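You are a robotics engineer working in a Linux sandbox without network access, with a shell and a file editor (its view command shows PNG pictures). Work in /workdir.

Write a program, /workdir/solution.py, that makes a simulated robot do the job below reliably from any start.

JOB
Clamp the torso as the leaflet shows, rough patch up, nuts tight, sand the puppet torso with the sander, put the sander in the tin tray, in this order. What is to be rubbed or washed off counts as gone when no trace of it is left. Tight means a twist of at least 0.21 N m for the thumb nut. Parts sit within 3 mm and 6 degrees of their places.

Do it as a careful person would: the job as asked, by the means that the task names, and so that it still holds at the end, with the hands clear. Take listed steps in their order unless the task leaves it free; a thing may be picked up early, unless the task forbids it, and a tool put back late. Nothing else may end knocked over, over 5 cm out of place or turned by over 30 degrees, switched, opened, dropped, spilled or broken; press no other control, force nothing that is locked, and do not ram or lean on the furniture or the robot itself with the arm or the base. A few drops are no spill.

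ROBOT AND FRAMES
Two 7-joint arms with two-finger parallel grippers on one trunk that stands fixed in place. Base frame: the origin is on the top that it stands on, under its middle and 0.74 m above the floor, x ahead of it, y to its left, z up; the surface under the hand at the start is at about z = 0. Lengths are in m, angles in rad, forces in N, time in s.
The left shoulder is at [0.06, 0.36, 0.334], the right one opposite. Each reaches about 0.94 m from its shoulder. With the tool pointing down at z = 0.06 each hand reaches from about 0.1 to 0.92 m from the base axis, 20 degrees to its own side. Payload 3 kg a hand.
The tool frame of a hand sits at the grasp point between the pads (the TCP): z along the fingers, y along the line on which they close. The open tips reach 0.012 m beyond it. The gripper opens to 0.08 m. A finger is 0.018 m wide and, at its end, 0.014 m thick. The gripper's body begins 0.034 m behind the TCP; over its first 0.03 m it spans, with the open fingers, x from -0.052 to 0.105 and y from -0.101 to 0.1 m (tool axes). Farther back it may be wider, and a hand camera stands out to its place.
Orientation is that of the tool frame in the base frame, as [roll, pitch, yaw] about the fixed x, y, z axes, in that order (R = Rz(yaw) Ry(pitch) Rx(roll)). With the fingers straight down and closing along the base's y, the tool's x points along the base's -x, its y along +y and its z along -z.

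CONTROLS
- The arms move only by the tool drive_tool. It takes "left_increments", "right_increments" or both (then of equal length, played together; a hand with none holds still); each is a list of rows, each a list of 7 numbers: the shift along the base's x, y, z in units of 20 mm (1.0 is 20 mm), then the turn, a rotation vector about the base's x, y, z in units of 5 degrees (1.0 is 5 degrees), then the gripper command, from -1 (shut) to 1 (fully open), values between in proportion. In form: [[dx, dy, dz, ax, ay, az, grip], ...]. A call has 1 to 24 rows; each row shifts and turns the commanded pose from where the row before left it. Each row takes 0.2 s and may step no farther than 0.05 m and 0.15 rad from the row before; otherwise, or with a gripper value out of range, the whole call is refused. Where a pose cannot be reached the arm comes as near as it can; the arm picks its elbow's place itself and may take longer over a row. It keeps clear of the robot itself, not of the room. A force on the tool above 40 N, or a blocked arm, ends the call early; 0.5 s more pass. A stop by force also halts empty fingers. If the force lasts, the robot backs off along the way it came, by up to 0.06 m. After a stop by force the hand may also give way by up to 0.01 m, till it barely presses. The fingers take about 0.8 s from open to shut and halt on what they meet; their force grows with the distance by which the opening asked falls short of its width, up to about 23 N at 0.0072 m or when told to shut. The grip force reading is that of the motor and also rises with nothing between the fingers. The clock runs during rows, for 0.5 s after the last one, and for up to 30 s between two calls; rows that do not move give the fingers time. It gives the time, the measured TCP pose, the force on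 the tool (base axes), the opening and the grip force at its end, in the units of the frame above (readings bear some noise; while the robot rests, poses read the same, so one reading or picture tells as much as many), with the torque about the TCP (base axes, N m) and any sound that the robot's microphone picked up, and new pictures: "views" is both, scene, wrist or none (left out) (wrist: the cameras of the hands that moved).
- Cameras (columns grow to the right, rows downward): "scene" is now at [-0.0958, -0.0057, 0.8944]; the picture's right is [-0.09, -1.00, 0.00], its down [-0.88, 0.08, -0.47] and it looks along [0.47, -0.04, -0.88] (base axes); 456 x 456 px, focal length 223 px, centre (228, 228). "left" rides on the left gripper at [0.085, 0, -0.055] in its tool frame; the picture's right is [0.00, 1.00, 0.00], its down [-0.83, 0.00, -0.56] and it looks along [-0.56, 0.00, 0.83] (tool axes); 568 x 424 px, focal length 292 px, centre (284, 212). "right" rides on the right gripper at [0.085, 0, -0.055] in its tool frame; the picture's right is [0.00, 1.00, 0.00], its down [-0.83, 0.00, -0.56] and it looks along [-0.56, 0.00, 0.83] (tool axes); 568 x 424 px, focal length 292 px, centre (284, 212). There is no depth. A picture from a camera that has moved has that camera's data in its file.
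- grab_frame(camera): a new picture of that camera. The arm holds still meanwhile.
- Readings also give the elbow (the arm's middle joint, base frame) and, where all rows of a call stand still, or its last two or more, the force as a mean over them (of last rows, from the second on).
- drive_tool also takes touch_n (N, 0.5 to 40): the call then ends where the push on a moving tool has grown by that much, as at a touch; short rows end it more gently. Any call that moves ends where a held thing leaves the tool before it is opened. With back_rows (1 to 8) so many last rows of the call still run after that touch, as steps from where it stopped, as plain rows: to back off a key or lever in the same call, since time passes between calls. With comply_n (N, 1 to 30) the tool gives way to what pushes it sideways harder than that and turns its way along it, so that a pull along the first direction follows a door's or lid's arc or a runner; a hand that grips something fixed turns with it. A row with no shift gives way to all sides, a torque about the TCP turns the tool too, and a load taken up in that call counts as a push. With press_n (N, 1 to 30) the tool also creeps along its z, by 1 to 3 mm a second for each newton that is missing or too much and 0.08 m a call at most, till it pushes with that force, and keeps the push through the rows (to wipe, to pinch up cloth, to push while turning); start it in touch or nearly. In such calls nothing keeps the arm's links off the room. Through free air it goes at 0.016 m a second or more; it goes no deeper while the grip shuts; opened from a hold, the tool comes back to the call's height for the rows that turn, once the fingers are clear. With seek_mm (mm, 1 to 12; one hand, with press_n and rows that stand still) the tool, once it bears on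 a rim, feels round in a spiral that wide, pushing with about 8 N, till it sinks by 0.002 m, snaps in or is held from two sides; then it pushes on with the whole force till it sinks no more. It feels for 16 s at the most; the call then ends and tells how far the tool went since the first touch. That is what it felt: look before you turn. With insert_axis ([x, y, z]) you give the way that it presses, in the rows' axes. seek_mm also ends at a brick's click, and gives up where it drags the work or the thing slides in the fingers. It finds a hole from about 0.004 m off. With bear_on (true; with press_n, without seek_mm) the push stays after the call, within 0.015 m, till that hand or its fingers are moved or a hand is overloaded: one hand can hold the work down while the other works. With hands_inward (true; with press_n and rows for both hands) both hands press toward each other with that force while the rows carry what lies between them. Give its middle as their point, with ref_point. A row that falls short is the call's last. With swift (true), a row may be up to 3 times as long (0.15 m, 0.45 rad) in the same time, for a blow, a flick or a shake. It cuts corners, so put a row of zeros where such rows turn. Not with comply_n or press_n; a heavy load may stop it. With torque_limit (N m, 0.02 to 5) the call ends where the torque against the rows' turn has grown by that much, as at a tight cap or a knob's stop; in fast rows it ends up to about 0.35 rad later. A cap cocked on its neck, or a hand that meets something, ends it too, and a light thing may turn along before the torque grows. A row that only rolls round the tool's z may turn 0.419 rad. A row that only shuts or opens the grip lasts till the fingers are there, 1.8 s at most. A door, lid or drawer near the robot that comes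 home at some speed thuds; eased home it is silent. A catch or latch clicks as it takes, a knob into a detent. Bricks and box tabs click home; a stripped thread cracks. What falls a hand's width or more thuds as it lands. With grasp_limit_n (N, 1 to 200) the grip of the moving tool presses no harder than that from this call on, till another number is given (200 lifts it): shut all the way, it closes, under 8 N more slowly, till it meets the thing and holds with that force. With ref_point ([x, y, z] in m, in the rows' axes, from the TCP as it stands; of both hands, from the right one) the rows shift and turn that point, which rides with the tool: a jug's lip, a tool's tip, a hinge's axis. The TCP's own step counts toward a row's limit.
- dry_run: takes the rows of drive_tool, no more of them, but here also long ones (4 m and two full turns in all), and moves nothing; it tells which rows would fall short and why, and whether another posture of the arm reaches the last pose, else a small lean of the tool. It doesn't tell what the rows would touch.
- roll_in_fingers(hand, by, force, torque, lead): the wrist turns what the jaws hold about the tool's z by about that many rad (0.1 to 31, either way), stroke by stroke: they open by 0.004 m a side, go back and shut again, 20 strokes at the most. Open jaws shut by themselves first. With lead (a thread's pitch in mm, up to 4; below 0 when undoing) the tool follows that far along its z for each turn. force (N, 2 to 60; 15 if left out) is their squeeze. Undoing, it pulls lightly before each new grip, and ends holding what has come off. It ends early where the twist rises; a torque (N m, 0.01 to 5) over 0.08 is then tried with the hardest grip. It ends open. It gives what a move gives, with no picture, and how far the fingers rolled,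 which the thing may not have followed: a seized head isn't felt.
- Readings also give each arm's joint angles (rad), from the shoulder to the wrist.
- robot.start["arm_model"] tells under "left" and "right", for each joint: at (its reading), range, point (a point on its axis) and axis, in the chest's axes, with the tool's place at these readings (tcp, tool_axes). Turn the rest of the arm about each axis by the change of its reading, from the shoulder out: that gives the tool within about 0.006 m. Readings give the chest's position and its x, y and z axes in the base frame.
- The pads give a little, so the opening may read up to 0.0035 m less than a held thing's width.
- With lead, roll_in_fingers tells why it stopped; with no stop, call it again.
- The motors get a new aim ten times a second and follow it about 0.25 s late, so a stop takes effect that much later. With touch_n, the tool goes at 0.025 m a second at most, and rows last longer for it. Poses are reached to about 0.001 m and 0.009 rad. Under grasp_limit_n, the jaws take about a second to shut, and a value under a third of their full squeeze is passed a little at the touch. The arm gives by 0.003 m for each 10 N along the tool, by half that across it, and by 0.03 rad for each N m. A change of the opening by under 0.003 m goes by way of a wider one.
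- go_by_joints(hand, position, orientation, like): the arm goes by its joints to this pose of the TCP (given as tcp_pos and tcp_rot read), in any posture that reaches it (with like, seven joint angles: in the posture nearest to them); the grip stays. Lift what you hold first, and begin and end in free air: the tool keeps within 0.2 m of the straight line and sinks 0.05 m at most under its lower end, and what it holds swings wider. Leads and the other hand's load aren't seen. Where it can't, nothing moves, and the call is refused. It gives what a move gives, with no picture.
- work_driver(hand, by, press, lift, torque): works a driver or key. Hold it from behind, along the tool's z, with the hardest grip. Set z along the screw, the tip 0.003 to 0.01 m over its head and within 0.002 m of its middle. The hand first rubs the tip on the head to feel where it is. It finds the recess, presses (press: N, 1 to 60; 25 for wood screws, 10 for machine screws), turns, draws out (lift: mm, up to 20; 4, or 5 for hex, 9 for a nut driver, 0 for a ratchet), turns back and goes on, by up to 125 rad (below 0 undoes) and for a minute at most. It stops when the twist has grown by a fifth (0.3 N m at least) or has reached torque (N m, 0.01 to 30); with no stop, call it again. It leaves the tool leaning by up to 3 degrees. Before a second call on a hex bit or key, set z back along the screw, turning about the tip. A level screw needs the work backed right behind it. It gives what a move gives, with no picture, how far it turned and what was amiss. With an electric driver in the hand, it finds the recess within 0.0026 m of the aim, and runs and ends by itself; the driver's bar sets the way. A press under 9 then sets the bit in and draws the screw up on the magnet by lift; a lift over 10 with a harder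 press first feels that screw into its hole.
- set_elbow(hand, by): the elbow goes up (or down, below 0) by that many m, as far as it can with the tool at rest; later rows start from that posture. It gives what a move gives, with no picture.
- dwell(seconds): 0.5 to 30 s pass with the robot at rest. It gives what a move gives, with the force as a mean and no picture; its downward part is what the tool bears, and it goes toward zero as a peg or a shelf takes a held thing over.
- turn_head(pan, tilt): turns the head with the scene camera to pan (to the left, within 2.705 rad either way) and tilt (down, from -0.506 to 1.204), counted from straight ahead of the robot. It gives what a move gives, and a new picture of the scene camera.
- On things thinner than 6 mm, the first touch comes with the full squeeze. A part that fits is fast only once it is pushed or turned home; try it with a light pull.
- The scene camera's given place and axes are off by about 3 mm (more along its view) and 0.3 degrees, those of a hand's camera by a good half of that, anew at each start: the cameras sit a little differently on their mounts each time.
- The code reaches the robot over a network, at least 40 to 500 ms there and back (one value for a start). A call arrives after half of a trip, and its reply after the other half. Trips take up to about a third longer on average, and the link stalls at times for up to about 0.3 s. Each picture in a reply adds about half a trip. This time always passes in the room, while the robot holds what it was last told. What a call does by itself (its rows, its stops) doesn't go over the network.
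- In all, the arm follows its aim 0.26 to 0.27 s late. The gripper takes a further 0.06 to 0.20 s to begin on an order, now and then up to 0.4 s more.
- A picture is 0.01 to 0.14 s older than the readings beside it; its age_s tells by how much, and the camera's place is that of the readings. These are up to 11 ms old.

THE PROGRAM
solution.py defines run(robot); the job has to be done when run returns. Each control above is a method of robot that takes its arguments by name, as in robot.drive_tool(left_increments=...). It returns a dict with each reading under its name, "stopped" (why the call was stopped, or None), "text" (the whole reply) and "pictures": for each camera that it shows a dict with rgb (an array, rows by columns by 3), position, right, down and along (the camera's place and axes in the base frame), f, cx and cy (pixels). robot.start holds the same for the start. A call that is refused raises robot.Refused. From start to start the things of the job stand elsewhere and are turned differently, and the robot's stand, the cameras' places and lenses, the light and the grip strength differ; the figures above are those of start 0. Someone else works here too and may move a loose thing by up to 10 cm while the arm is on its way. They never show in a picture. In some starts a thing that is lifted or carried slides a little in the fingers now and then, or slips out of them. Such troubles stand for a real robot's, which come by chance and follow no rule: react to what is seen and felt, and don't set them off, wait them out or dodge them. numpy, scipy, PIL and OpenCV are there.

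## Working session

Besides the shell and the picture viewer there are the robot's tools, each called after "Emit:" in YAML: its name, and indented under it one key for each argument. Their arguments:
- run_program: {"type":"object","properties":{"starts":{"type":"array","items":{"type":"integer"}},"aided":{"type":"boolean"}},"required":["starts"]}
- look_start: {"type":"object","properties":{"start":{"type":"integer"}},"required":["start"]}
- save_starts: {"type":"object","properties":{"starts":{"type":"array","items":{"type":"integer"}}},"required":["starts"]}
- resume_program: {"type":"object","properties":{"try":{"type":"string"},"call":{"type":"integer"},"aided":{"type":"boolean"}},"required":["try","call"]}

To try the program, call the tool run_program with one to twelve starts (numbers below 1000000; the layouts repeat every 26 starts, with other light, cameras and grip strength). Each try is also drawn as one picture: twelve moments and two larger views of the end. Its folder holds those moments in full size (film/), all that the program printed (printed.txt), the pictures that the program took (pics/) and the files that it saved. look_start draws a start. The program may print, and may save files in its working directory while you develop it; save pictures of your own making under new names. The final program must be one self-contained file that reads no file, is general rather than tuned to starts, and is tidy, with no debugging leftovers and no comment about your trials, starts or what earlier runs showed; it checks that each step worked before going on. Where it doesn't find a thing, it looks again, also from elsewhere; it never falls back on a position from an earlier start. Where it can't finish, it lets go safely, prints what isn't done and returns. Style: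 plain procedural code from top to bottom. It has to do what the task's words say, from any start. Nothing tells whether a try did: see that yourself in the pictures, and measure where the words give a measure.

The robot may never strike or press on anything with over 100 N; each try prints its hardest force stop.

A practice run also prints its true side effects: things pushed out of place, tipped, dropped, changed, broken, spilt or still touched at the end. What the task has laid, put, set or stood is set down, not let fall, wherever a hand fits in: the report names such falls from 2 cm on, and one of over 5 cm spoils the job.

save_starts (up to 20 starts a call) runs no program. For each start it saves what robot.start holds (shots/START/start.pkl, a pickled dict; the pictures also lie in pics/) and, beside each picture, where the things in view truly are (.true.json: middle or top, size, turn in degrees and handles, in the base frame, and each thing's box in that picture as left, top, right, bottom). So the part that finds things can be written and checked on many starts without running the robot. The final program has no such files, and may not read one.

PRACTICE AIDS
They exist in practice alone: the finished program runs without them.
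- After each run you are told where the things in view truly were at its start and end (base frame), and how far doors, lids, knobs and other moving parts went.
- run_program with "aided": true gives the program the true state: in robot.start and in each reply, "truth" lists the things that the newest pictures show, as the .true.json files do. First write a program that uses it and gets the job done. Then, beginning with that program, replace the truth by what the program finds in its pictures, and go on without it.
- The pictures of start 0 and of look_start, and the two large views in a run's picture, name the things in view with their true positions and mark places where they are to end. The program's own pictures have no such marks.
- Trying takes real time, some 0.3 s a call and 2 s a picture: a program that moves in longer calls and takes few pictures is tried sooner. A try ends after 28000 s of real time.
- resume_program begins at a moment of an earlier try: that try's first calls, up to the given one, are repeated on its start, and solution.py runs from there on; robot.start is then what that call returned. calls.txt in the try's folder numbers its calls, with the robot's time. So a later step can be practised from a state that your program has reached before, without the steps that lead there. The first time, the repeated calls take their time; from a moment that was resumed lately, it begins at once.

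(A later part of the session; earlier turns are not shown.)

```bash
cd /workdir; ls; ls dev runs | head -120; wc -l dev/p*.py
```

```text
__pycache__
build.sh
dev
dev_old
mk.sh
montage.py
pics
runs
shots
solution.py
start0
v
dev:
TT.pk
cam010.pk
col.pk
devlib.py
ex1.py
ex10.py
ex11.py
ex12.py
ex13.py
ex14.py
ex15.py
ex2.py
ex3.py
ex4.py
ex5.py
ex6.py
ex7.py
ex8.py
ex9.py
exlib.py
exlib2.py
lib0.py
log.py
models_dev.py
mont.py
offlib.py
ov.py
p00_head.py
p10_kin.py
p20_move.py
p30_fit.py
p40_shapes.py
p45_see.py
p50_grasp.py
p60_look.py
p70_handle.py
p80_job.py
r1.py
t10.py
t11.py
t12.py
t13.py
t14.py
t15.py
t16.py
t2.py
t20.py
t21.py
t22.py
t23.py
t24.py
t25.py
t26.py
t27.py
t28.py
t29.py
t3.py
t30.py
t4.py
t5.py
t6.py
t7.py
t8.py
t9.py
t_kin.py
topview.py

runs:
002_start1
004_start0
005_start0
006_start0
007_start1
007_start3
008_start0
008_start10
008_start11
008_start12
008_start13
008_start2
008_start4
008_start5
008_start6
008_start7
008_start8
008_start9
009_start14
009_start15
009_start16
009_start17
009_start18
009_start19
009_start20
009_start21
009_start22
009_start23
009_start24
009_start25
010_start0
011_start0
012_start0
013_start0
014_start0
015_start0
016_start0
017_start0
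018_start0
019_start0
020_start0
021_start0
022_start0
023_start0
024_start0
025_start0
026_start0
027_start0
028_start1
028_start2
028_start3
   63 dev/p00_head.py
  132 dev/p10_kin.py
  171 dev/p20_move.py
  202 dev/p30_fit.py
   50 dev/p40_shapes.py
  167 dev/p45_see.py
   98 dev/p50_grasp.py
  115 dev/p60_look.py
  149 dev/p70_handle.py
  244 dev/p80_job.py
 1391 total
```

```bash
cd /workdir; cat dev/p00* dev/p10* dev/p20*
```

```text
"""Clamp the puppet torso in its jig, sand its rough patch and put the sander in the tin tray."""
import cv2
import numpy as np
from scipy import ndimage
from scipy.sparse.csgraph import shortest_path
from scipy.spatial.distance import cdist
from scipy.spatial.transform import Rotation

HANDS = ('left', 'right')
UP = np.array([0.0, 0.0, 1.0])
state = {}


class Setback(Exception):
    """Something went wrong with a step."""


# ---------------------------------------------------------------- poses (4 x 4 matrices)

def pose(position=(0, 0, 0), turn=(0, 0, 0)):
    T = np.eye(4)
    T[:3, :3] = Rotation.from_rotvec(turn).as_matrix()
    T[:3, 3] = position
    return T


def flat_pose(x, y, z, yaw):
    return pose((x, y, z), (0, 0, yaw))


def inverse(T):
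    return np.linalg.inv(T)


def apply(T, points):
    """The points moved by a pose, or by each of a stack of poses."""
    return np.asarray(points) @ np.swapaxes(T[..., :3, :3], -1, -2) + (T[:3, 3] if T.ndim == 2 else T[:, None, :3, 3])


def raised(T, height):
    return pose((0, 0, height)) @ T


def yaw_of(T):
    return np.arctan2(T[1, 0], T[0, 0])


def turn_of(T):
    return Rotation.from_matrix(T[:3, :3]).as_rotvec()


def gap_between(A, B):
    """Distance and angle between two poses."""
    return np.linalg.norm(A[:3, 3] - B[:3, 3]), np.linalg.norm(turn_of(inverse(A) @ B))


def unit(v):
    return v / np.maximum(np.linalg.norm(v, axis=-1, keepdims=True), 1e-12)


def tool_down(position, yaw, lean=0.0):
    """Fingers down, the hand camera facing along yaw; a lean turns the camera further down."""
    return flat_pose(*position, yaw) @ pose(turn=(0, np.pi + lean, 0))


# ---------------------------------------------------------------- the arms and the room

HAND_BALLS = np.array([[0, y, z, 0.024] for y in (-0.08, -0.04, 0, 0.04, 0.08) for z in (-0.054, -0.09)]
                      + [[-0.035, 0, -0.058, 0.019], [0.087, 0, -0.064, 0.023], [0, 0.04, -0.005, 0.017], [0, -0.04, -0.005, 0.017],
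                         [0, 0, -0.14, 0.055], [0, 0, -0.2, 0.05], [0, 0, -0.26, 0.052]])
MAST_BALLS = np.vstack([[0, 0, 0.025, 0.052], [0.048, 0, 0.088, 0.028],
                        np.linspace([0, 0, 0.1, 0.036], [-0.13, 0, 0.9, 0.05], 24)])


def arm_frames(hand, q):
    """Joint points, joint axes and tool poses for a batch of joint angles."""
    model = state['arm_model'][hand]
    q = np.atleast_2d(q)
    R = np.tile(np.eye(3), (len(q), 1, 1))
    t = np.tile(np.array(state['reading']['chest position'], float), (len(q), 1))
    points, axes = [], []
    for j in range(7):
        point, axis = np.array(model['point'][j]), unit(np.array(model['axis'][j]))
        points.append(R @ point + t)
        axes.append(R @ axis)
        K = np.cross(np.eye(3), axis)
        angle = (q[:, j] - model['at'][j])[:, None, None]
        R = R @ (np.eye(3) + np.sin(angle) * K + (1 - np.cos(angle)) * (K @ K))
        t = points[-1] - R @ point
    tool = np.tile(np.eye(4), (len(q), 1, 1))
    tool[:, :3, :3] = R @ np.array(model['tool_axes']).T
    tool[:, :3, 3] = R @ np.array(model['tcp']) + t
    return np.stack(points, 1), np.stack(axes, 1), tool


def arm_balls(hand, q):
    """Balls that cover the arm's foot (6), its links (8) and its hand: centres and radii."""
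    points, axes, tool = arm_frames(hand, q)
    shoulder, upper, elbow, wrist = points[:, 1], points[:, 2], points[:, 3], points[:, 4]
    foot = [shoulder - drop * UP for drop in (0.29, 0.25, 0.21, 0.1)] + [shoulder + side * axes[:, 1] for side in (-0.06, 0.06)]
    links = [(2 * shoulder + upper) / 3, (shoulder + 2 * upper) / 3, upper,
             *[elbow + part * (wrist - elbow) for part in (0, 0.25, 0.5, 0.75, 1)]]
    radii = np.r_[0.105, 0.105, 0.105, 0.085, 0.09, 0.09, 0.08, 0.075, 0.075, 0.1, 0.085, 0.075, 0.07, 0.085, HAND_BALLS[:, 3]]
    return np.concatenate([np.stack(foot + links, 1), apply(tool, HAND_BALLS[:, :3])], 1), radii


def other(hand):
    return HANDS[hand == 'left']


def joints(hand):
    return np.array(state['reading'][hand + '_joint angles'], float)


def ball_clearances(hand, centres, radii):
    """Room left by each row of balls: to the walls and the leaflet, and to the mast, the arm's foot and the resting arm."""
    room = np.full(len(centres), 1.0)
    for point, normal in state['edges'][:2]:
        room = np.minimum(room, ((centres - point) @ normal - radii).min(1))
    if state['leaflet'] is not None:
        local = apply(inverse(state['leaflet']), centres)
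        outside = np.maximum(np.abs(local[..., 0]) - 0.21, local[..., 2] - 0.27)
        in_front = -0.87 * local[..., 1] + 0.49 * local[..., 2]
        room = np.minimum(room, (np.maximum(outside, in_front) - radii).min(1))
    resting, sizes = arm_balls(other(hand), state['resting'][other(hand)])
    fixed = np.vstack([resting[0], resting[0, :4] * [1, -1, 1], MAST_BALLS[:, :3]])
    body = (cdist(centres.reshape(-1, 3), fixed) - np.r_[sizes, sizes[:4], MAST_BALLS[:, 3]]).min(1)
    return room, (body.reshape(len(centres), -1) - radii).min(1)


def clearances(hand, q):
    """Room left, for each posture, to the walls and the leaflet and to the rest of the robot."""
    centres, radii = arm_balls(hand, q)
    room, body = ball_clearances(hand, centres[:, 6:], radii[6:])
    own = np.linalg.norm(centres[:, 13:, None] - centres[:, None, 4:7], axis=-1) - radii[13:, None] - radii[4:7]
    return room, np.minimum(body, own.min((1, 2)))


def tightness(room, body):
    cost = 6 * np.maximum(0, 1 - room / 0.06) ** 2 + 6 * np.maximum(0, 1 - body / 0.05) ** 2
    return np.where((room < 0.012) | (body < 0.002), np.inf, cost)


def solve_joints(hand, targets, seeds):
    """Joint angles near the seeds for the tool poses, and whether each pose is reached."""
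    low, high = np.array(state['arm_model'][hand]['range']).T
    q = np.clip(seeds, low, high)
    for round_ in range(30):
        points, axes, tool = arm_frames(hand, q)
        turn = Rotation.from_matrix(targets[:, :3, :3] @ tool[:, :3, :3].transpose(0, 2, 1)).as_rotvec()
        error = np.hstack([targets[:, :3, 3] - tool[:, :3, 3], 0.3 * turn])
        size = np.linalg.norm(error, axis=1)
        if size.max() < 2e-4 and round_ > 15:
            break
        J = np.concatenate([np.cross(axes, tool[:, None, :3, 3] - points), 0.3 * axes], 2)
        error *= np.minimum(1, 0.15 / np.maximum(size, 1e-9))[:, None]
        away = (0.5 * (np.maximum(0, low + 0.35 - q) - np.maximum(0, q + 0.35 - high)) * (round_ < 15))[:, :, None]
        across = J.transpose(0, 2, 1)
        step = away + J @ np.linalg.solve(across @ J + 2e-4 * np.eye(6), error[:, :, None] - across @ away)
        q = np.clip(q + step[:, :, 0], low, high)
    return q, size < 1.5e-3


def posture_cost(hand, q):
    """Low for roomy postures with the elbow up; infinite for those that don't fit."""
    low, high = np.array(state['arm_model'][hand]['range']).T
    spare = np.minimum(q - low, high - q)
    elbow_height = arm_frames(hand, q)[0][:, 3, 2]
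    cost = tightness(*clearances(hand, q)) + 3 * (np.maximum(0, 1 - spare / 0.3) ** 2).sum(1)
    cost += 0.15 * q[:, 2] ** 2 + 0.1 * q[:, 4] ** 2 + 6 * np.maximum(0, 0.5 - elbow_height)
    return np.where(spare.min(1) < 0.03, np.inf, cost)


def postures(hand, routes):
    """For each route, a list of tool poses, some postures in which to begin it and their costs."""
    routes = np.array(routes)
    model = state['arm_model'][hand]
    seeds = [[-swivel, 0.3, swivel, 2.3 + 0.2 * abs(wrist), wrist, 0.7 - 0.35 * abs(wrist), 0]
             for swivel in (-1.0, -0.5, 0.0, 0.5, 1.0) for wrist in (-2.4, -1.2, 0.0, 1.2, 2.4)]
    seeds = np.tile(seeds + [joints(hand)], (len(routes), 1, 1))
    reach = routes[:, 0, :2, 3] - np.array(model['point'][0][:2])
    seeds[:, :-1, 0] += np.arctan2(reach[:, 1:], reach[:, :1]) * np.sign(model['axis'][0][2])
    routes = np.repeat(routes, seeds.shape[1], 0)
    q, cost, path = seeds.reshape(-1, 7), 0, []
    _, axes, tools = arm_frames(hand, q)
    now, wanted = tools[:, :3, 0], routes[:, 0, :3, 0]
    roll = np.arctan2((np.cross(now, wanted) * axes[:, 6]).sum(1), (now * wanted).sum(1))
    middle = np.mean(model['range'][6])
    q[:, 6] = (q[:, 6] + roll - middle + np.pi) % (2 * np.pi) + middle - np.pi
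    for targets in routes.transpose(1, 0, 2, 3):
        q, reached = solve_joints(hand, targets, q)
        cost = np.maximum(cost, np.where(reached, posture_cost(hand, q), np.inf))
        path.append(q)
    cost[np.abs(np.diff(path, axis=0)).max((0, 2), initial=0) > 1.0] = np.inf
    return path[0].reshape(seeds.shape), cost.reshape(seeds.shape[:2])


# ---------------------------------------------------------------- moving

SAFE_HEIGHT = 0.115
FOLDED = np.array([0, -0.3, 0, 1.35, 0, 2.09, 0])
STILL = (np.zeros(3), np.zeros(3))
HAND_CORNERS = np.array([[0, 0.055, 0.012], [0, -0.055, 0.012], [0.105, 0, -0.045], [-0.052, 0, -0.04],
                         [0, 0.1, -0.034], [0, -0.1, -0.034]])
CAMERA_IN_TOOL = np.array([[0, -0.828, -0.561, 0.085], [1, 0, 0, 0], [0, -0.561, 0.828, -0.055], [0, 0, 0, 1]])


def keep(reading):
    """Takes in the robot's reply, and notices if a held thing is gone."""
    state['reading'] = reading
    for hand, (name, _) in list(state['held'].items()):
        if finger_gap(hand) < 0.012:
            del state['held'][hand]
            state['last places'][name] = tool_pose(hand)[:3, 3]
            raise Setback(f'the {name} slipped out of the fingers')
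    return reading


def tool_pose(hand):
    T = pose(state['reading'][hand + '_tcp_pos'])
    T[:3, :3] = Rotation.from_euler('xyz', state['reading'][hand + '_tcp_rot']).as_matrix()
    return T


def finger_gap(hand):
    return state['reading'][hand + '_finger_gap']


def force_on(hand):
    return np.array(state['reading'][hand + '_force'])


def drive(robot, hand, steps, **options):
    """Plays steps of (shift, turn) in m and rad with the hand's present grip. Returns why it stopped early, or None."""
    rows = [[*(np.asarray(shift) / 0.02), *(np.degrees(turn) / 5), state['opening'][hand] / 0.04 - 1] for shift, turn in steps]
    stopped = keep(robot.drive_tool(**{hand + '_increments': np.array(rows).tolist()}, **options))['stopped']
    for shift, turn in steps:
        aim = state['aim'][hand]
        state['aim'][hand] = pose(aim[:3, 3] + shift, turn) @ pose(turn=turn_of(aim))
    if stopped or options.keys() & {'press_n', 'comply_n'}:
        state['aim'][hand] = tool_pose(hand)
    return stopped


def slide(robot, hand, target, step=0.02, **options):
    """Moves the tool in a straight line. Returns why it stopped early, or None."""
    start = state['aim'][hand]
    shift, turn = target[:3, 3] - start[:3, 3], turn_of(target @ inverse(start))
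    count = int(max(1, np.ceil(np.linalg.norm(shift) / step), np.ceil(np.linalg.norm(turn) / 0.12)))
    for first in range(0, count, 24):
        stopped = drive(robot, hand, [(shift / count, turn / count)] * min(24, count - first), **options)
        if stopped:
            return stopped
    return None


def set_grip(robot, hand, opening):
    state['opening'][hand] = min(opening, 0.08)
    drive(robot, hand, [STILL] * 4)


def go(robot, hand, target, q=None):
    """One move by the joints, which also is the most exact way to make a small correction."""
    like = joints(hand) if q is None else q
    try:
        reading = keep(robot.go_by_joints(hand=hand, position=target[:3, 3].tolist(), like=like.tolist(),
                                          orientation=Rotation.from_matrix(target[:3, :3]).as_euler('xyz').tolist()))
    except robot.Refused:
        return False
    state['aim'][hand] = tool_pose(hand) if reading['stopped'] else target
    return not reading['stopped']


def way_is_free(hand, start, end):
    """Whether the straight way in joint space stays clear of everything and near the tool's straight line."""
    q = np.linspace(start, end, 5 + int(np.abs(end - start).max() / 0.08))
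    tool = arm_frames(hand, q)[2]
    room, body = clearances(hand, q)
    lowest = apply(tool, np.vstack([HAND_CORNERS, load_points(hand)]))[:, :, 2].min(1)
    tcp = tool[:, :3, 3]
    astray = np.linalg.norm(tcp[:, None] - np.linspace(tcp[0], tcp[-1], 20), axis=-1).min(1).max()
    return (room.min() >= min(0.04, room[0], room[-1]) - 0.003 and body.min() >= min(0.04, body[0], body[-1]) - 0.003
            and lowest.min() >= min(SAFE_HEIGHT, lowest[0], lowest[-1]) - 0.006
            and astray < 0.18 and tcp[:, 2].min() > min(tcp[0, 2], tcp[-1, 2]) - 0.04)


def plan_way(hand, end):
    """Postures to pass on the way to the posture end, or None."""
    start = joints(hand)
    if way_is_free(hand, start, end):
        return [end]
    low, high = np.array(state['arm_model'][hand]['range']).T
    random = state['random']
    ends = arm_frames(hand, np.array([start, end]))[2]
    lifted = [solve_joints(hand, np.array([raised(T, h) for h in (0.04, 0.1, 0.2)]), np.tile(q, (3, 1)))[0]
              for T, q in zip(ends, (start, end))]
    between = start + (end - start) * random.uniform(-0.1, 1.1, (250, 7)) + random.normal(0, 0.25, (250, 7))
    between[:, [1, 3]] -= random.uniform(0, 0.4, (250, 2))
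    nodes = np.clip(np.vstack(lifted + [between]), low + 0.1, high - 0.1)
    tools = arm_frames(hand, nodes)[2]
    fits = (np.minimum(*clearances(hand, nodes)) > 0.04) & (tools[:, 2, 2] < 0.2) & (tools[:, 2, 3] > SAFE_HEIGHT + 0.06)
    nodes = np.vstack([start, nodes[fits], end])
    lengths = np.linalg.norm((nodes[:, None] - nodes) * [2, 2, 1.5, 1.5, 0.7, 0.7, 0.4], axis=-1) + 0.5
    checked = set()
    for _ in range(600):
        before = shortest_path(lengths, method='D', indices=0, return_predecessors=True)[1]
        path = [len(nodes) - 1]
        while before[path[0]] >= 0:
            path.insert(0, before[path[0]])
        if path[0] != 0:
            return None
        for a, b in zip(path, path[1:]):
            if (a, b) not in checked and not way_is_free(hand, nodes[a], nodes[b]):
                lengths[a, b] = lengths[b, a] = np.inf
                break
            checked.add((a, b))
        else:
            return list(nodes[path[1:]])
    return None


def travel(robot, hand, target, end):
    """Takes the tool through free air to the target, in the posture end. Returns whether it got there."""
    for _ in range(2):
        way = plan_way(hand, end)
        if way and all(go(robot, hand, arm_frames(hand, via)[2][0], via) for via in way[:-1]) and go(robot, hand, target, end):
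            return True
    return False


def begin_route(robot, hand, routes, penalties=0.0):
    """Travels to the start of the best route that the arm can follow. Returns its number, or None."""
    q, cost = postures(hand, routes)
    if np.isfinite(cost.min()):
        park(robot, other(hand))
        state['working'] = hand
    cost = cost + np.reshape(penalties, (-1, 1)) + 0.15 * np.abs(q - joints(hand)).sum(2)
    for _ in range(6):
        number, posture = np.unravel_index(cost.argmin(), cost.shape)
        if not np.isfinite(cost.min()):
            break
        if travel(robot, hand, routes[number][0], q[number, posture]):
            return number
        cost[np.abs(q - q[number, posture]).max(2) < 0.3] = np.inf
    return None


def choose_resting_postures():
    """An arm rests folded up high, turned as far outward as the walls allow."""
    for hand in HANDS:
        q = np.tile(FOLDED, (15, 1))
        q[:, 0] = np.linspace(-0.6, 1.3, 15)
        spare = np.minimum(*clearances(hand, q))
        state['resting'][hand] = q[np.argmax(spare > min(0.06, spare.max() - 0.01))]


def park(robot, hand):
    end = state['resting'][hand]
    if np.abs(end - joints(hand)).max() > 0.2 and not travel(robot, hand, arm_frames(hand, end)[2][0], end):
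        raise Setback(f'the {hand} arm found no way to its resting place')


def viewing_pose(point, distance, yaw, lean):
    """The tool pose at which its camera has the point ahead, a little clear of the fingers."""
    T = tool_down((0, 0, 0), yaw, lean)
    return pose(point - apply(T @ CAMERA_IN_TOOL, distance * unit(np.array([0, -0.12, 1])))) @ T
```

```bash
cd /workdir; cat dev/p30* dev/p40* dev/p45*
```

```text
# ---------------------------------------------------------------- shapes, and fitting them to the edges in pictures

def solid(*lofts):
    """A triangle mesh of lofts. A loft is a stack of rings with equally many points each, closed at both ends."""
    vertices, faces = [], []
    for rings in lofts:
        rings = np.asarray(rings, float)
        count, size = rings.shape[:2]
        index = sum(map(len, vertices)) + np.arange(count * size).reshape(count, size)
        caps = np.repeat(index[-1, -1] + np.array([[1], [2]]), size, 1)
        a = np.vstack([caps[:1], index, caps[1:]])
        b = np.roll(a, -1, 1)
        triangles = np.vstack([np.stack([a[1:-1], b[1:-1], b[2:]], -1).reshape(-1, 3)[:-size],
                               np.stack([a[:-2], b[1:-1], a[1:-1]], -1).reshape(-1, 3)[:size],
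                               np.stack([a[1:-1], b[2:], a[2:]], -1).reshape(-1, 3)[:-size],
                               np.stack([a[-2], b[-2], a[-1]], -1)])
        vertices.append(np.vstack([rings.reshape(-1, 3), rings[[0, -1]].mean(1)]))
        corners = np.vstack(vertices)[triangles]
        faces.append(triangles if np.linalg.det(corners - corners.mean((0, 1))).sum() > 0 else triangles[:, ::-1])
    vertices, faces = np.vstack(vertices) / 1000, np.vstack(faces)
    corners = vertices[faces]
    normals = unit(np.cross(corners[:, 1] - corners[:, 0], corners[:, 2] - corners[:, 0]))
    sides = np.sort(np.stack([faces, np.roll(faces, -1, 1)], -1).reshape(-1, 2), axis=1)
    order = np.lexsort(sides.T)
    edges, beside = sides[order[::2]], (order // 3).reshape(-1, 2)
    sharp = (normals[beside[:, 0]] * normals[beside[:, 1]]).sum(1) < 0.55
    boxes = np.array([[np.min(rings, (0, 1)), np.max(rings, (0, 1))] for rings in lofts]) / 1000
    return dict(vertices=vertices, faces=faces, normals=normals, edges=edges, beside=beside, sharp=sharp, boxes=boxes)


def ring(z, radius, x=0.0, y=0.0, count=16):
    angle = np.arange(count) * 2 * np.pi / count
    return np.stack([x + radius * np.cos(angle), y + radius * np.sin(angle), np.full(count, z)], 1)


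def rounded(z, length, width, corner):
    angle = (np.arange(4)[:, None] + np.linspace(0, 1, 4)).ravel() * np.pi / 2
    signs = np.repeat([[1, 1], [-1, 1], [-1, -1], [1, -1]], 4, 0)
    outline = signs * [length / 2 - corner, width / 2 - corner] + corner * np.stack([np.cos(angle), np.sin(angle)], 1)
    return np.c_[outline, np.full(16, z)]


def beam(x, width, stations):
    """A block along y; at each station (y, bottom, top) its cross-section is a rectangle."""
    return [[(x - width / 2, y, bottom), (x + width / 2, y, bottom), (x + width / 2, y, top), (x - width / 2, y, top)]
            for y, bottom, top in stations]


def notch(half_length, half_width, rim, depth, power=2.0):
    """Stations (y, level) along a face with a rounded notch in its middle."""
    across = np.sin(np.linspace(-1.35, 1.35, 13)) / np.sin(1.35)
    sink = (1 - np.abs(0.97 * across) ** power) ** (1 / power)
    level = rim + depth * (sink - sink[0]) / (1 - sink[0])
    return [(-half_length, rim), *zip(half_width * across, level), (half_length, rim)]


def oval(x, half_width, half_height, power=2.0, z=0.0):
    angle = (np.arange(28) + 0.5) * 2 * np.pi / 28
    c, s = np.cos(angle), np.sin(angle)
    radius = (np.abs(c) ** power + np.abs(s) ** power) ** (-1 / power)
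    return np.stack([np.full(28, x), half_width * radius * c, z + half_height * radius * s], 1)


def make_view(reading, camera):
    """A picture with what is needed to relate it to the room."""
    picture = reading['pictures'][camera]
    given = pose(picture['position'])
    given[:3, :3] = Rotation.from_matrix(np.stack([picture['right'], picture['down'], picture['along']], 1)).as_matrix()
    view = dict(camera=camera, rgb=picture['rgb'], given=given, f=picture['f'], centre=np.array([picture['cx'], picture['cy']]) - 0.5,
                tones=cv2.GaussianBlur(np.log(picture['rgb'].astype(np.float32) + 25), (0, 0), 0.6),
                postures={hand: joints(hand) for hand in HANDS})
    if camera in HANDS:
        view.update(tool=tool_pose(camera), gap=finger_gap(camera))
    return view


def camera_pose(view):
    return view['given'] @ state['camera_error'][view['camera']]


def project(view, points, camera=None):
    local = apply(inverse(camera_pose(view) if camera is None else camera), points)
    return view['centre'] + view['f'] * local[..., :2] / np.maximum(local[..., 2:], 1e-3)


def point_at_height(view, pixels, z):
    camera = camera_pose(view)
    offsets = (np.asarray(pixels) - view['centre']) / view['f']
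    rays = np.concatenate([offsets, np.ones(offsets.shape[:-1] + (1,))], -1) @ camera[:3, :3].T
    return camera[:3, 3] + rays * (z - camera[2, 3]) / np.minimum(rays[..., 2:], -1e-3)


def sample(image, pixels):
    grid = np.asarray(pixels, np.float32)
    values = cv2.remap(image, grid.reshape(len(grid), -1, 2), None, cv2.INTER_LINEAR, borderMode=cv2.BORDER_REPLICATE)
    return values.reshape(grid.shape[:-1] + image.shape[2:])


def hidden_by(shape, eye, points):
    """Which points the shape hides from the eye (all in the shape's frame)."""
    corners = shape['vertices'][shape['faces']] - eye
    corners = corners[(corners[:, 0] * shape['normals']).sum(1) < -1e-5]
    corners = corners[np.abs(np.linalg.det(corners)) > 1e-14]
    weights = ((points - eye) @ np.linalg.inv(corners).transpose(1, 0, 2).reshape(3, -1)).reshape(len(points), -1, 3)
    return ((weights.min(2) > 0) & (weights.sum(2) > 1.008)).any(1)


def in_sight(view, points, others=()):
    """Which points lie in the picture, hidden neither by the hand nor by the others, given as (shape, pose)."""
    pixels, eye = project(view, points), camera_pose(view)[:3, 3]
    seen = ((pixels > 3) & (pixels < np.array(view['rgb'].shape[1::-1]) - 4)).all(1)
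    if 'tool' in view:
        halves = [(FINGER, view['tool'] @ pose(turn=(0, 0, side)) @ pose((0, view['gap'] / 2, 0))) for side in (0, np.pi)]
        others = [*others, *halves, (PALM, view['tool'])]
    for shape, T in others:
        if seen.any():
            seen[seen] = ~hidden_by(shape, apply(inverse(T), eye), apply(inverse(T), points[seen]))
    return seen


def outline(shape, T, view, others=(), spacing=4.0):
    """Points on the edges that the view should show: edge numbers and places along them."""
    eye = apply(inverse(T), camera_pose(view)[:3, 3])
    facing = ((eye - shape['vertices'][shape['faces'][:, 0]]) * shape['normals']).sum(1)[shape['beside']] > 0
    chosen = np.flatnonzero((facing[:, 0] != facing[:, 1]) | (shape['sharp'] & facing[:, 0]))
    ends = project(view, apply(T, shape['vertices']))[shape['edges'][chosen]]
    run = np.r_[0, np.cumsum(np.minimum(np.linalg.norm(ends[:, 1] - ends[:, 0], axis=1), 600))]
    marks = np.arange(spacing / 2, run[-1], max(spacing, run[-1] / 600))
    which = np.searchsorted(run, marks) - 1
    edge, along = chosen[which], (marks - run[which]) / (run[which + 1] - run[which])
    points = edge_points(shape, edge, along)
    seen = in_sight(view, apply(T, points), others)
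    if seen.any():
        seen[seen] = ~hidden_by(shape, eye, points[seen])
    return edge[seen], along[seen]


def edge_points(shape, edge, along):
    ends = shape['vertices'][shape['edges'][edge]]
    return ends[:, 0] + along[:, None] * (ends[:, 1] - ends[:, 0])


def match_edges(shape, T, view, edge, along, reach):
    """Looks across each outline point for the picture's edge: its pixel, the normal and how clear it is."""
    pixels = project(view, apply(T, edge_points(shape, edge, along)))
    tangent = unit(project(view, apply(T, edge_points(shape, edge, along + 0.01))) - pixels)
    normal = tangent[:, ::-1] * [1, -1]
    steps = np.arange(-reach - 1, reach + 1.01, 0.5)
    grid = pixels[:, None, None] + steps[:, None, None] * normal[:, None, None] + np.array([[-1.2], [0], [1.2]]) * tangent[:, None, None]
    profile = sample(view['tones'], grid).mean(2)
    slope = profile[:, 2:] - profile[:, :-2]
    grey = slope.mean(2, keepdims=True)
    strength = np.sqrt(grey[..., 0] ** 2 + 4 * ((slope - grey) ** 2).sum(2))
    middle = strength[:, 1:-1]
    peaks = (middle >= strength[:, :-2]) & (middle > strength[:, 2:])
    best = (peaks * np.sqrt(middle) * np.exp(-0.5 * (steps[2:-2] / reach) ** 2)).argmax(1)
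    rows = np.arange(len(best))
    left, top, right = (strength[rows, best + k] for k in range(3))
    offset = steps[2:-2][best] + 0.25 * (left - right) / np.minimum(left - 2 * top + right, -1e-6)
    clarity = np.clip((top - 0.015) / 0.05, 0, 1) * peaks[rows, best]
    return pixels + np.clip(offset, -reach - 1, reach + 1)[:, None] * normal, normal, clarity


def fit(shape, T, views, freedom, reaches=(8, 5, 3, 2, 1.5), others=(), camera_freedom=None):
    """Moves the shape till its edges lie on those in the views. Returns its pose and the share of edges found.

    freedom is the spread allowed for the three shifts and three turns in the shape's own axes. With camera_freedom
    the error in the camera's given pose is fitted as well.
    """
    camera = views[0]['camera']
    spread = np.r_[freedom, np.zeros(6) if camera_freedom is None else camera_freedom]
    start, error = T, state['camera_error'][camera]
    x, share = np.zeros(12), 0.0

    def misses(x, matches):
        placed, shift = start @ pose(*(x * spread)[:6].reshape(2, 3)), pose(*(x * spread)[6:].reshape(2, 3))
        return np.concatenate([((project(view, apply(placed, points), view['given'] @ error @ shift if view['camera'] == camera else None)
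                                 - pixels) * normal).sum(1) for view, points, pixels, normal, _ in matches])

    for reach in reaches:
        matches = []
        for view in views:
            edge, along = outline(shape, T, view, others)
            if len(edge):
                matches.append((view, edge_points(shape, edge, along), *match_edges(shape, T, view, edge, along, reach)))
        if sum(len(match[1]) for match in matches) < 12:
            return T, 0.0
        clarity = np.concatenate([match[4] for match in matches])
        miss = misses(x, matches)
        J = np.stack([(misses(x + 1e-3 * step, matches) - miss) / 1e-3 if free else 0 * miss
                      for step, free in zip(np.eye(12), spread)], 1)
        step = np.zeros(12)
        for _ in range(6):
            weight = clarity / (1 + ((miss + J @ step) / (0.35 * reach)) ** 2) ** 2
            step = np.linalg.solve(J.T @ (J * weight[:, None]) + np.eye(12), -J.T @ (weight * miss) - x)
        x = x + step
        share = np.mean((np.abs(miss + J @ step) < 1.0) * np.minimum(1, 2 * clarity))
        T = start @ pose(*(x * spread)[:6].reshape(2, 3))
        state['camera_error'][camera] = error @ pose(*(x * spread)[6:].reshape(2, 3))
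    return T, share


# ---------------------------------------------------------------- the things of the job (shapes in mm)

def star(z, radius, lobes=0.0):
    angle = np.arange(36) * np.pi / 18
    reach = radius + lobes * np.cos(6 * angle)
    return np.stack([reach * np.cos(angle), reach * np.sin(angle), np.full(36, z)], 1)


def holes(z):
    return [[ring(z, 4.55, 0, y), ring(z + 0.05, 4.55, 0, y)] for y in (-42, 42)]


FINGER = solid([[(-11.5, y0, z), (11.5, y0, z), (11.5, y1, z), (-11.5, y1, z)]
                for z, y0, y1 in [(-45, 0, 30), (-13, 0, 21), (13, 0, 16)]])
PALM = solid(beam(0, 50, [(-100, -80, -34), (100, -80, -34)]))
TORSO_STATIONS = [(-78, 29), (-76.5, 30), (-70, 30), (-65.3, 25), (-34, 25), (-30, 27.6), (-14, 29), (3, 37.4), (8.5, 39),
                  (38.5, 39), (47.5, 33), (52.5, 18)]
SHAPES = dict(
    jig=solid(beam(0, 220, [(-72, 0, 18), (72, 0, 18)]),
              beam(71.3, 20, [(y, 18, z) for y, z in notch(30, 11.7, 51.5, -11.5)]),
              *[[ring(18, 3.8, -45, y), ring(90.7, 3.8, -45, y), ring(92, 3.2, -45, y)] for y in (-42, 42)],
              *[[ring(18, 4, x, y, 10), ring(19.3, 4, x, y, 10)] for x in (-96, 96) for y in (-60, 60)]),
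    cradle=solid(beam(0, 26, [(y, 0, z) for y, z in notch(58, 25.6, 34, -15.3, 5.3)]), *holes(34)),
    bar=solid(beam(0, 26, [(y, z, 26) for y, z in notch(58, 26.7, 0, 14.8, 3.9)]), *holes(26)),
    torso=solid([oval(x, half, 0.6 * half, 3) for x, half in TORSO_STATIONS], [oval(52, 11, 11), oval(78, 11, 11)]),
    nut=solid([star(0, 7), star(5, 7), star(5.1, 14.1, 1.47), star(6, 15.1, 1.47), star(14.3, 15.1, 1.47),
               star(15.8, 14.4, 1.47), star(16.5, 12.8, 1.47), star(17, 6)], [ring(17, 4.1), ring(17.05, 4.1)]),
    sander=solid([rounded(0, 41.2, 69, 3.5), rounded(27.5, 41.2, 68.4, 3.5), rounded(30, 39.5, 66.7, 3), rounded(31.5, 34, 61, 2)]),
    tray=solid([rounded(0, 118, 103, 9), rounded(18, 123, 108, 10.5)]),
    rest=solid(beam(0, 166, [(-32, 0, 7), (32, 0, 7)]), beam(-49, 23.5, [(-32, 7, 14.5), (32, 7, 14.5)]),
               beam(67, 15.7, [(y, 7, z) for y, z in notch(30, 12, 27, -9, 20)])),
    leaflet=solid([[(x, y, z) for y, z in ((0, 0), (150, 265), (190, 0))] for x in (-210, 210)]))


def kind_of(name):
    return name.split()[-1]


def shape_of(name):
    return SHAPES[kind_of(name)]


def load_points(hand):
    """Points of what the hand holds, in the tool's frame."""
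    if hand not in state['held']:
        return np.zeros((0, 3))
    name, in_hand = state['held'][hand]
    return apply(in_hand, shape_of(name)['vertices'][::7])


# ---------------------------------------------------------------- finding things in pictures

# Colours against that of the bench, as logarithms of red over green and of green over blue, and their spreads.
TINTS = dict(bench=(0, 0, 0.07, 0.1), jig=(0.035, -0.06, 0.045, 0.05), cradle=(0.18, 0.12, 0.065, 0.11), sander=(0.115, 0.135, 0.06, 0.08),
             bar=(-0.65, -0.02, 0.33, 0.3), nut=(-0.14, -0.27, 0.13, 0.15), tray=(-0.14, -0.26, 0.1, 0.12),
             torso=(-0.025, 0.015, 0.06, 0.07), rest=(-0.025, 0.015, 0.06, 0.07))
FLAT = (0.01, 0.01, 0, 0, 0, 0.1)
TILTED = (0.01, 0.01, 0.006, 0.1, 0.1, 0.1)


def likeness(view, kind):
    """For each pixel, from 0 to 1, how much it has the colour of that kind of thing."""
    def nearness(tint, red, green, red_spread, green_spread):
        return np.exp(-(((tint - [red, green]) / [red_spread, green_spread]) ** 2).sum(-1) ** 2).astype(np.float32)

    logs = np.log(cv2.GaussianBlur(view['rgb'].astype(np.float32), (0, 0), 0.7) + 4)
    tint, bench = -np.diff(logs), np.array([0.19, 0.34])
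    for _ in range(3):
        bench = np.average(tint[::4, ::4], (0, 1), np.dstack([nearness(tint[::4, ::4], *bench, 0.08, 0.1) + 1e-9] * 2))
    like = nearness(tint - bench, *TINTS[kind])
    if kind in ('nut', 'torso', 'rest'):
        wood = nearness(tint - bench, *TINTS['bench']) + 1e-3
        span = int(0.25 * view['f'] / camera_pose(view)[2, 3]) | 1
        brighter = logs[..., 1] - cv2.blur(wood * logs[..., 1], (span, span)) / cv2.blur(wood, (span, span))
        like *= np.clip(0.8 - 4 * brighter if kind == 'nut' else 0.1 + 3.5 * brighter, 0, 1)
    return like


def top_view(view, image, frame, xs, ys):
    """The image laid out on the bench, on a grid in the frame's axes: rows along x, columns along y."""
    grid = np.stack([*np.meshgrid(xs, ys, indexing='ij'), np.zeros((len(xs), len(ys)))], -1)
    return cv2.remap(image, project(view, apply(frame, grid)).astype(np.float32), None, cv2.INTER_LINEAR)


def find_bench(view):
    """The bench's edges as (point, inward normal): the far one, then the right, the near and the left one."""
    grid = np.arange(-1.3, 1.3, 0.005)
    wood = ndimage.binary_opening(top_view(view, likeness(view, 'bench'), np.eye(4), grid, grid) > 0.3, iterations=2)
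    labels = ndimage.label(wood)[0]
    bench = labels == np.bincount(labels[wood], minlength=2).argmax()
    if bench.sum() < 8000:
        return None
    rim = grid[np.argwhere(bench & ~ndimage.binary_erosion(bench))]
    best, edges = 0, None
    for angle in np.arange(-0.5, np.pi / 2 - 0.5, 0.004):
        normals = -np.array([(np.cos(a), np.sin(a), 0) for a in angle - np.arange(4) * np.pi / 2])
        depths = normals[:, :2] @ rim.T
        levels = depths.min(1, keepdims=True) + np.arange(0, 0.05, 0.002)
        votes = np.exp(-((depths[:, None] - levels[..., None]) / 0.005) ** 2).sum(2)
        if votes.max(1).sum() > best:
            best, edges = votes.max(1).sum(), list(zip(levels[range(4), votes.argmax(1), None] * normals, normals))
    return edges


def find_leaflet(view):
    """The leaflet stands against the far wall; its pose is that of the middle of its lower edge."""
    point, normal = state['edges'][0]
    frame = flat_pose(*point, np.arctan2(normal[0], -normal[1]))
    xs, ys = np.arange(-1, 1, 0.005), np.arange(-0.35, 0, 0.005)
    wood = top_view(view, likeness(view, 'bench'), frame, xs, ys)
    along = ndimage.uniform_filter1d(wood, 84, 0)
    score = np.roll(along, 3, 1) - np.roll(along, -3, 1) + np.roll(np.roll(wood, 47, 0) + np.roll(wood, -47, 0), -3, 1) / 4
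    i, j = np.unravel_index(score[:, 3:-3].argmax(), score[:, 3:-3].shape)
    T, share = fit(SHAPES['leaflet'], frame @ pose((xs[i], ys[j + 3], 0)), [view], (0.03, 0.03, 0, 0, 0, 0.1))
    return T if share > 0.35 else None


def others_than(name):
    """Shapes and poses of all the other known things."""
    poses = {**state['things'], **{key: tool_pose(hand) @ in_hand for hand, (key, in_hand) in state['held'].items()}}
    return [(shape_of(key), T) for key, T in poses.items() if key != name]


def room_around(points, names):
    """How far each row of points stays from the named things."""
    room = np.full(len(points), 1.0)
    for name in names:
        local = apply(inverse(state['things'][name]), points)
        for low, high in shape_of(name)['boxes']:
            room = np.minimum(room, np.maximum(low - local, local - high).max(2).min(1))
    return room


def on_open_bench(view, points):
    """Which points lie over the bench, hidden neither by the leaflet nor by the robot."""
    eye = camera_pose(view)[:3, 3]
    good = in_sight(view, points, [(SHAPES['leaflet'], state['leaflet'])])
    for point, normal in state['edges']:
        good &= (points - point) @ normal > 0.01
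    balls = [MAST_BALLS]
    for hand in HANDS:
        centres, radii = arm_balls(hand, view['postures'][hand])
        balls.append(np.c_[centres[0], 0.8 * radii][:6 if hand == view['camera'] else None])
    balls = np.vstack(balls)
    balls = balls[np.linalg.norm(balls[:, :3] - eye, axis=1) > 0.15]
    rays = (points - eye)[:, None]
    nearest = np.clip((rays * (balls[:, :3] - eye)).sum(2) / (rays ** 2).sum(2), 0, 1)
    return good & (np.linalg.norm(eye + nearest[..., None] * rays - balls[:, :3], axis=2) > balls[:, 3]).all(1)


def surface_points(shape, count=120):
    """Points just within the shape's surface, and points on a level ring round it."""
    random = state['random']
    corners = shape['vertices'][shape['faces']]
    areas = np.linalg.norm(np.cross(corners[:, 1] - corners[:, 0], corners[:, 2] - corners[:, 0]), axis=1)
    faces = random.choice(len(areas), count, p=areas / areas.sum())
    inside = (corners[faces] * random.dirichlet(np.ones(3), count)[..., None]).sum(1) - 0.001 * shape['normals'][faces]
    angle = np.linspace(0, 2 * np.pi, 400, endpoint=False)
    ways = np.stack([np.cos(angle), np.sin(angle), 0 * angle], 1)
    rim = shape['vertices'][(ways @ shape['vertices'].T).argmax(1)] * [1, 1, 0] + 0.008 * ways + inside.mean(0) * UP
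    run = np.r_[0, np.cumsum(np.linalg.norm(np.diff(rim, axis=0), axis=1))]
    return inside, np.stack([np.interp(np.linspace(0, run[-1], count // 2), run, values) for values in rim.T], 1)


def colour_score(view, like, points, poses):
    """How fully the colour fills the thing at each pose, less how much it reaches beyond it."""
    inside, around = (sample(like, project(view, apply(poses, group))).mean(1) for group in points)
    return inside - around


def likely_poses(name, view, like, points):
    """A few distinct poses, lying on the bench, that suit the colours in the view."""
    random = state['random']
    height = 0.028 if name == 'torso' else 0.0
    pixels = np.argwhere(ndimage.grey_erosion(like, 3) > 0.35)[:, ::-1]
    if not len(pixels):
        return []
    spots = point_at_height(view, random.choice(pixels, 6000), height + points[0][:, 2].mean())
    solid_things = [key for key in state['things'] if key != name and {key, name} != {'torso', 'rest'}]
    spots = spots[on_open_bench(view, spots) & (room_around(spots[:, None] * [1, 1, 0] + 0.004 * UP, solid_things) > 0.002)]
    places = np.c_[spots[:, :2], random.uniform(-np.pi, np.pi, len(spots))]
    size = np.linalg.norm(points[1], axis=1).max()
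    for spread, kept in ((0.008, 24), (0.005, 12), (0.003, 8), (0.0015, 6), (0, 5)):
        if not len(places):
            return []
        poses = np.tile(pose((0, 0, height)), (len(places), 1, 1))
        poses[:, :2, 3], poses[:, :3, :3] = places[:, :2], Rotation.from_rotvec(places[:, 2:] * UP).as_matrix()
        score, best = colour_score(view, like, points, poses), []
        while len(best) < kept and score.max() > 0.1:
            best.append(score.argmax())
            score[np.linalg.norm(poses[:, :2, [0, 3]] - poses[best[-1], :2][:, [0, 3]], axis=1) @ [size, 1] < 0.4 * size] = 0
        places = (places[best] + random.normal(0, 1, (80, len(best), 3)) * [spread, spread, spread / size]).reshape(-1, 3)
    return poses[best]


def search(name, view, expected=None):
    """Looks for the thing anywhere in the view. Returns how well it was seen, from 0 to 1, and its pose."""
    shape = shape_of(name)
    like, points = likeness(view, kind_of(name)), surface_points(shape)
    others = [(shape_of(key), tool_pose(hand) @ in_hand) for hand, (key, in_hand) in state['held'].items()]
    if name == 'rest' and 'torso' in state['things']:
        others.append((SHAPES['torso'], state['things']['torso']))

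    def rate(T):
        reach = max(3, 0.009 * view['f'] / np.linalg.norm(camera_pose(view)[:3, 3] - T[:3, 3]))
        T, share = fit(shape, T, [view], TILTED if name == 'torso' else FLAT, np.geomspace(reach, 1.5, 7), others)
        colour = colour_score(view, like, points, T[None])[0]
        return share * min(1, colour / 0.4) * min(1, 0.15 + on_open_bench(view, apply(T, points[0])).mean()), T

    guesses = [*likely_poses(name, view, like, points), *([] if expected is None else [expected])]
    best = max(map(rate, guesses), key=lambda result: result[0], default=(0, None))
    if 0.3 < best[0] < 0.9:
        nudges = [flat_pose(*nudge) for nudge in ((0.013, 0, 0, 0), (-0.013, 0, 0, 0), (0, 0.013, 0, 0), (0, -0.013, 0, 0), (0, 0, 0, np.pi))]
        best = max([best, *(rate(best[1] @ nudge) for nudge in nudges)], key=lambda result: result[0])
    return best
```

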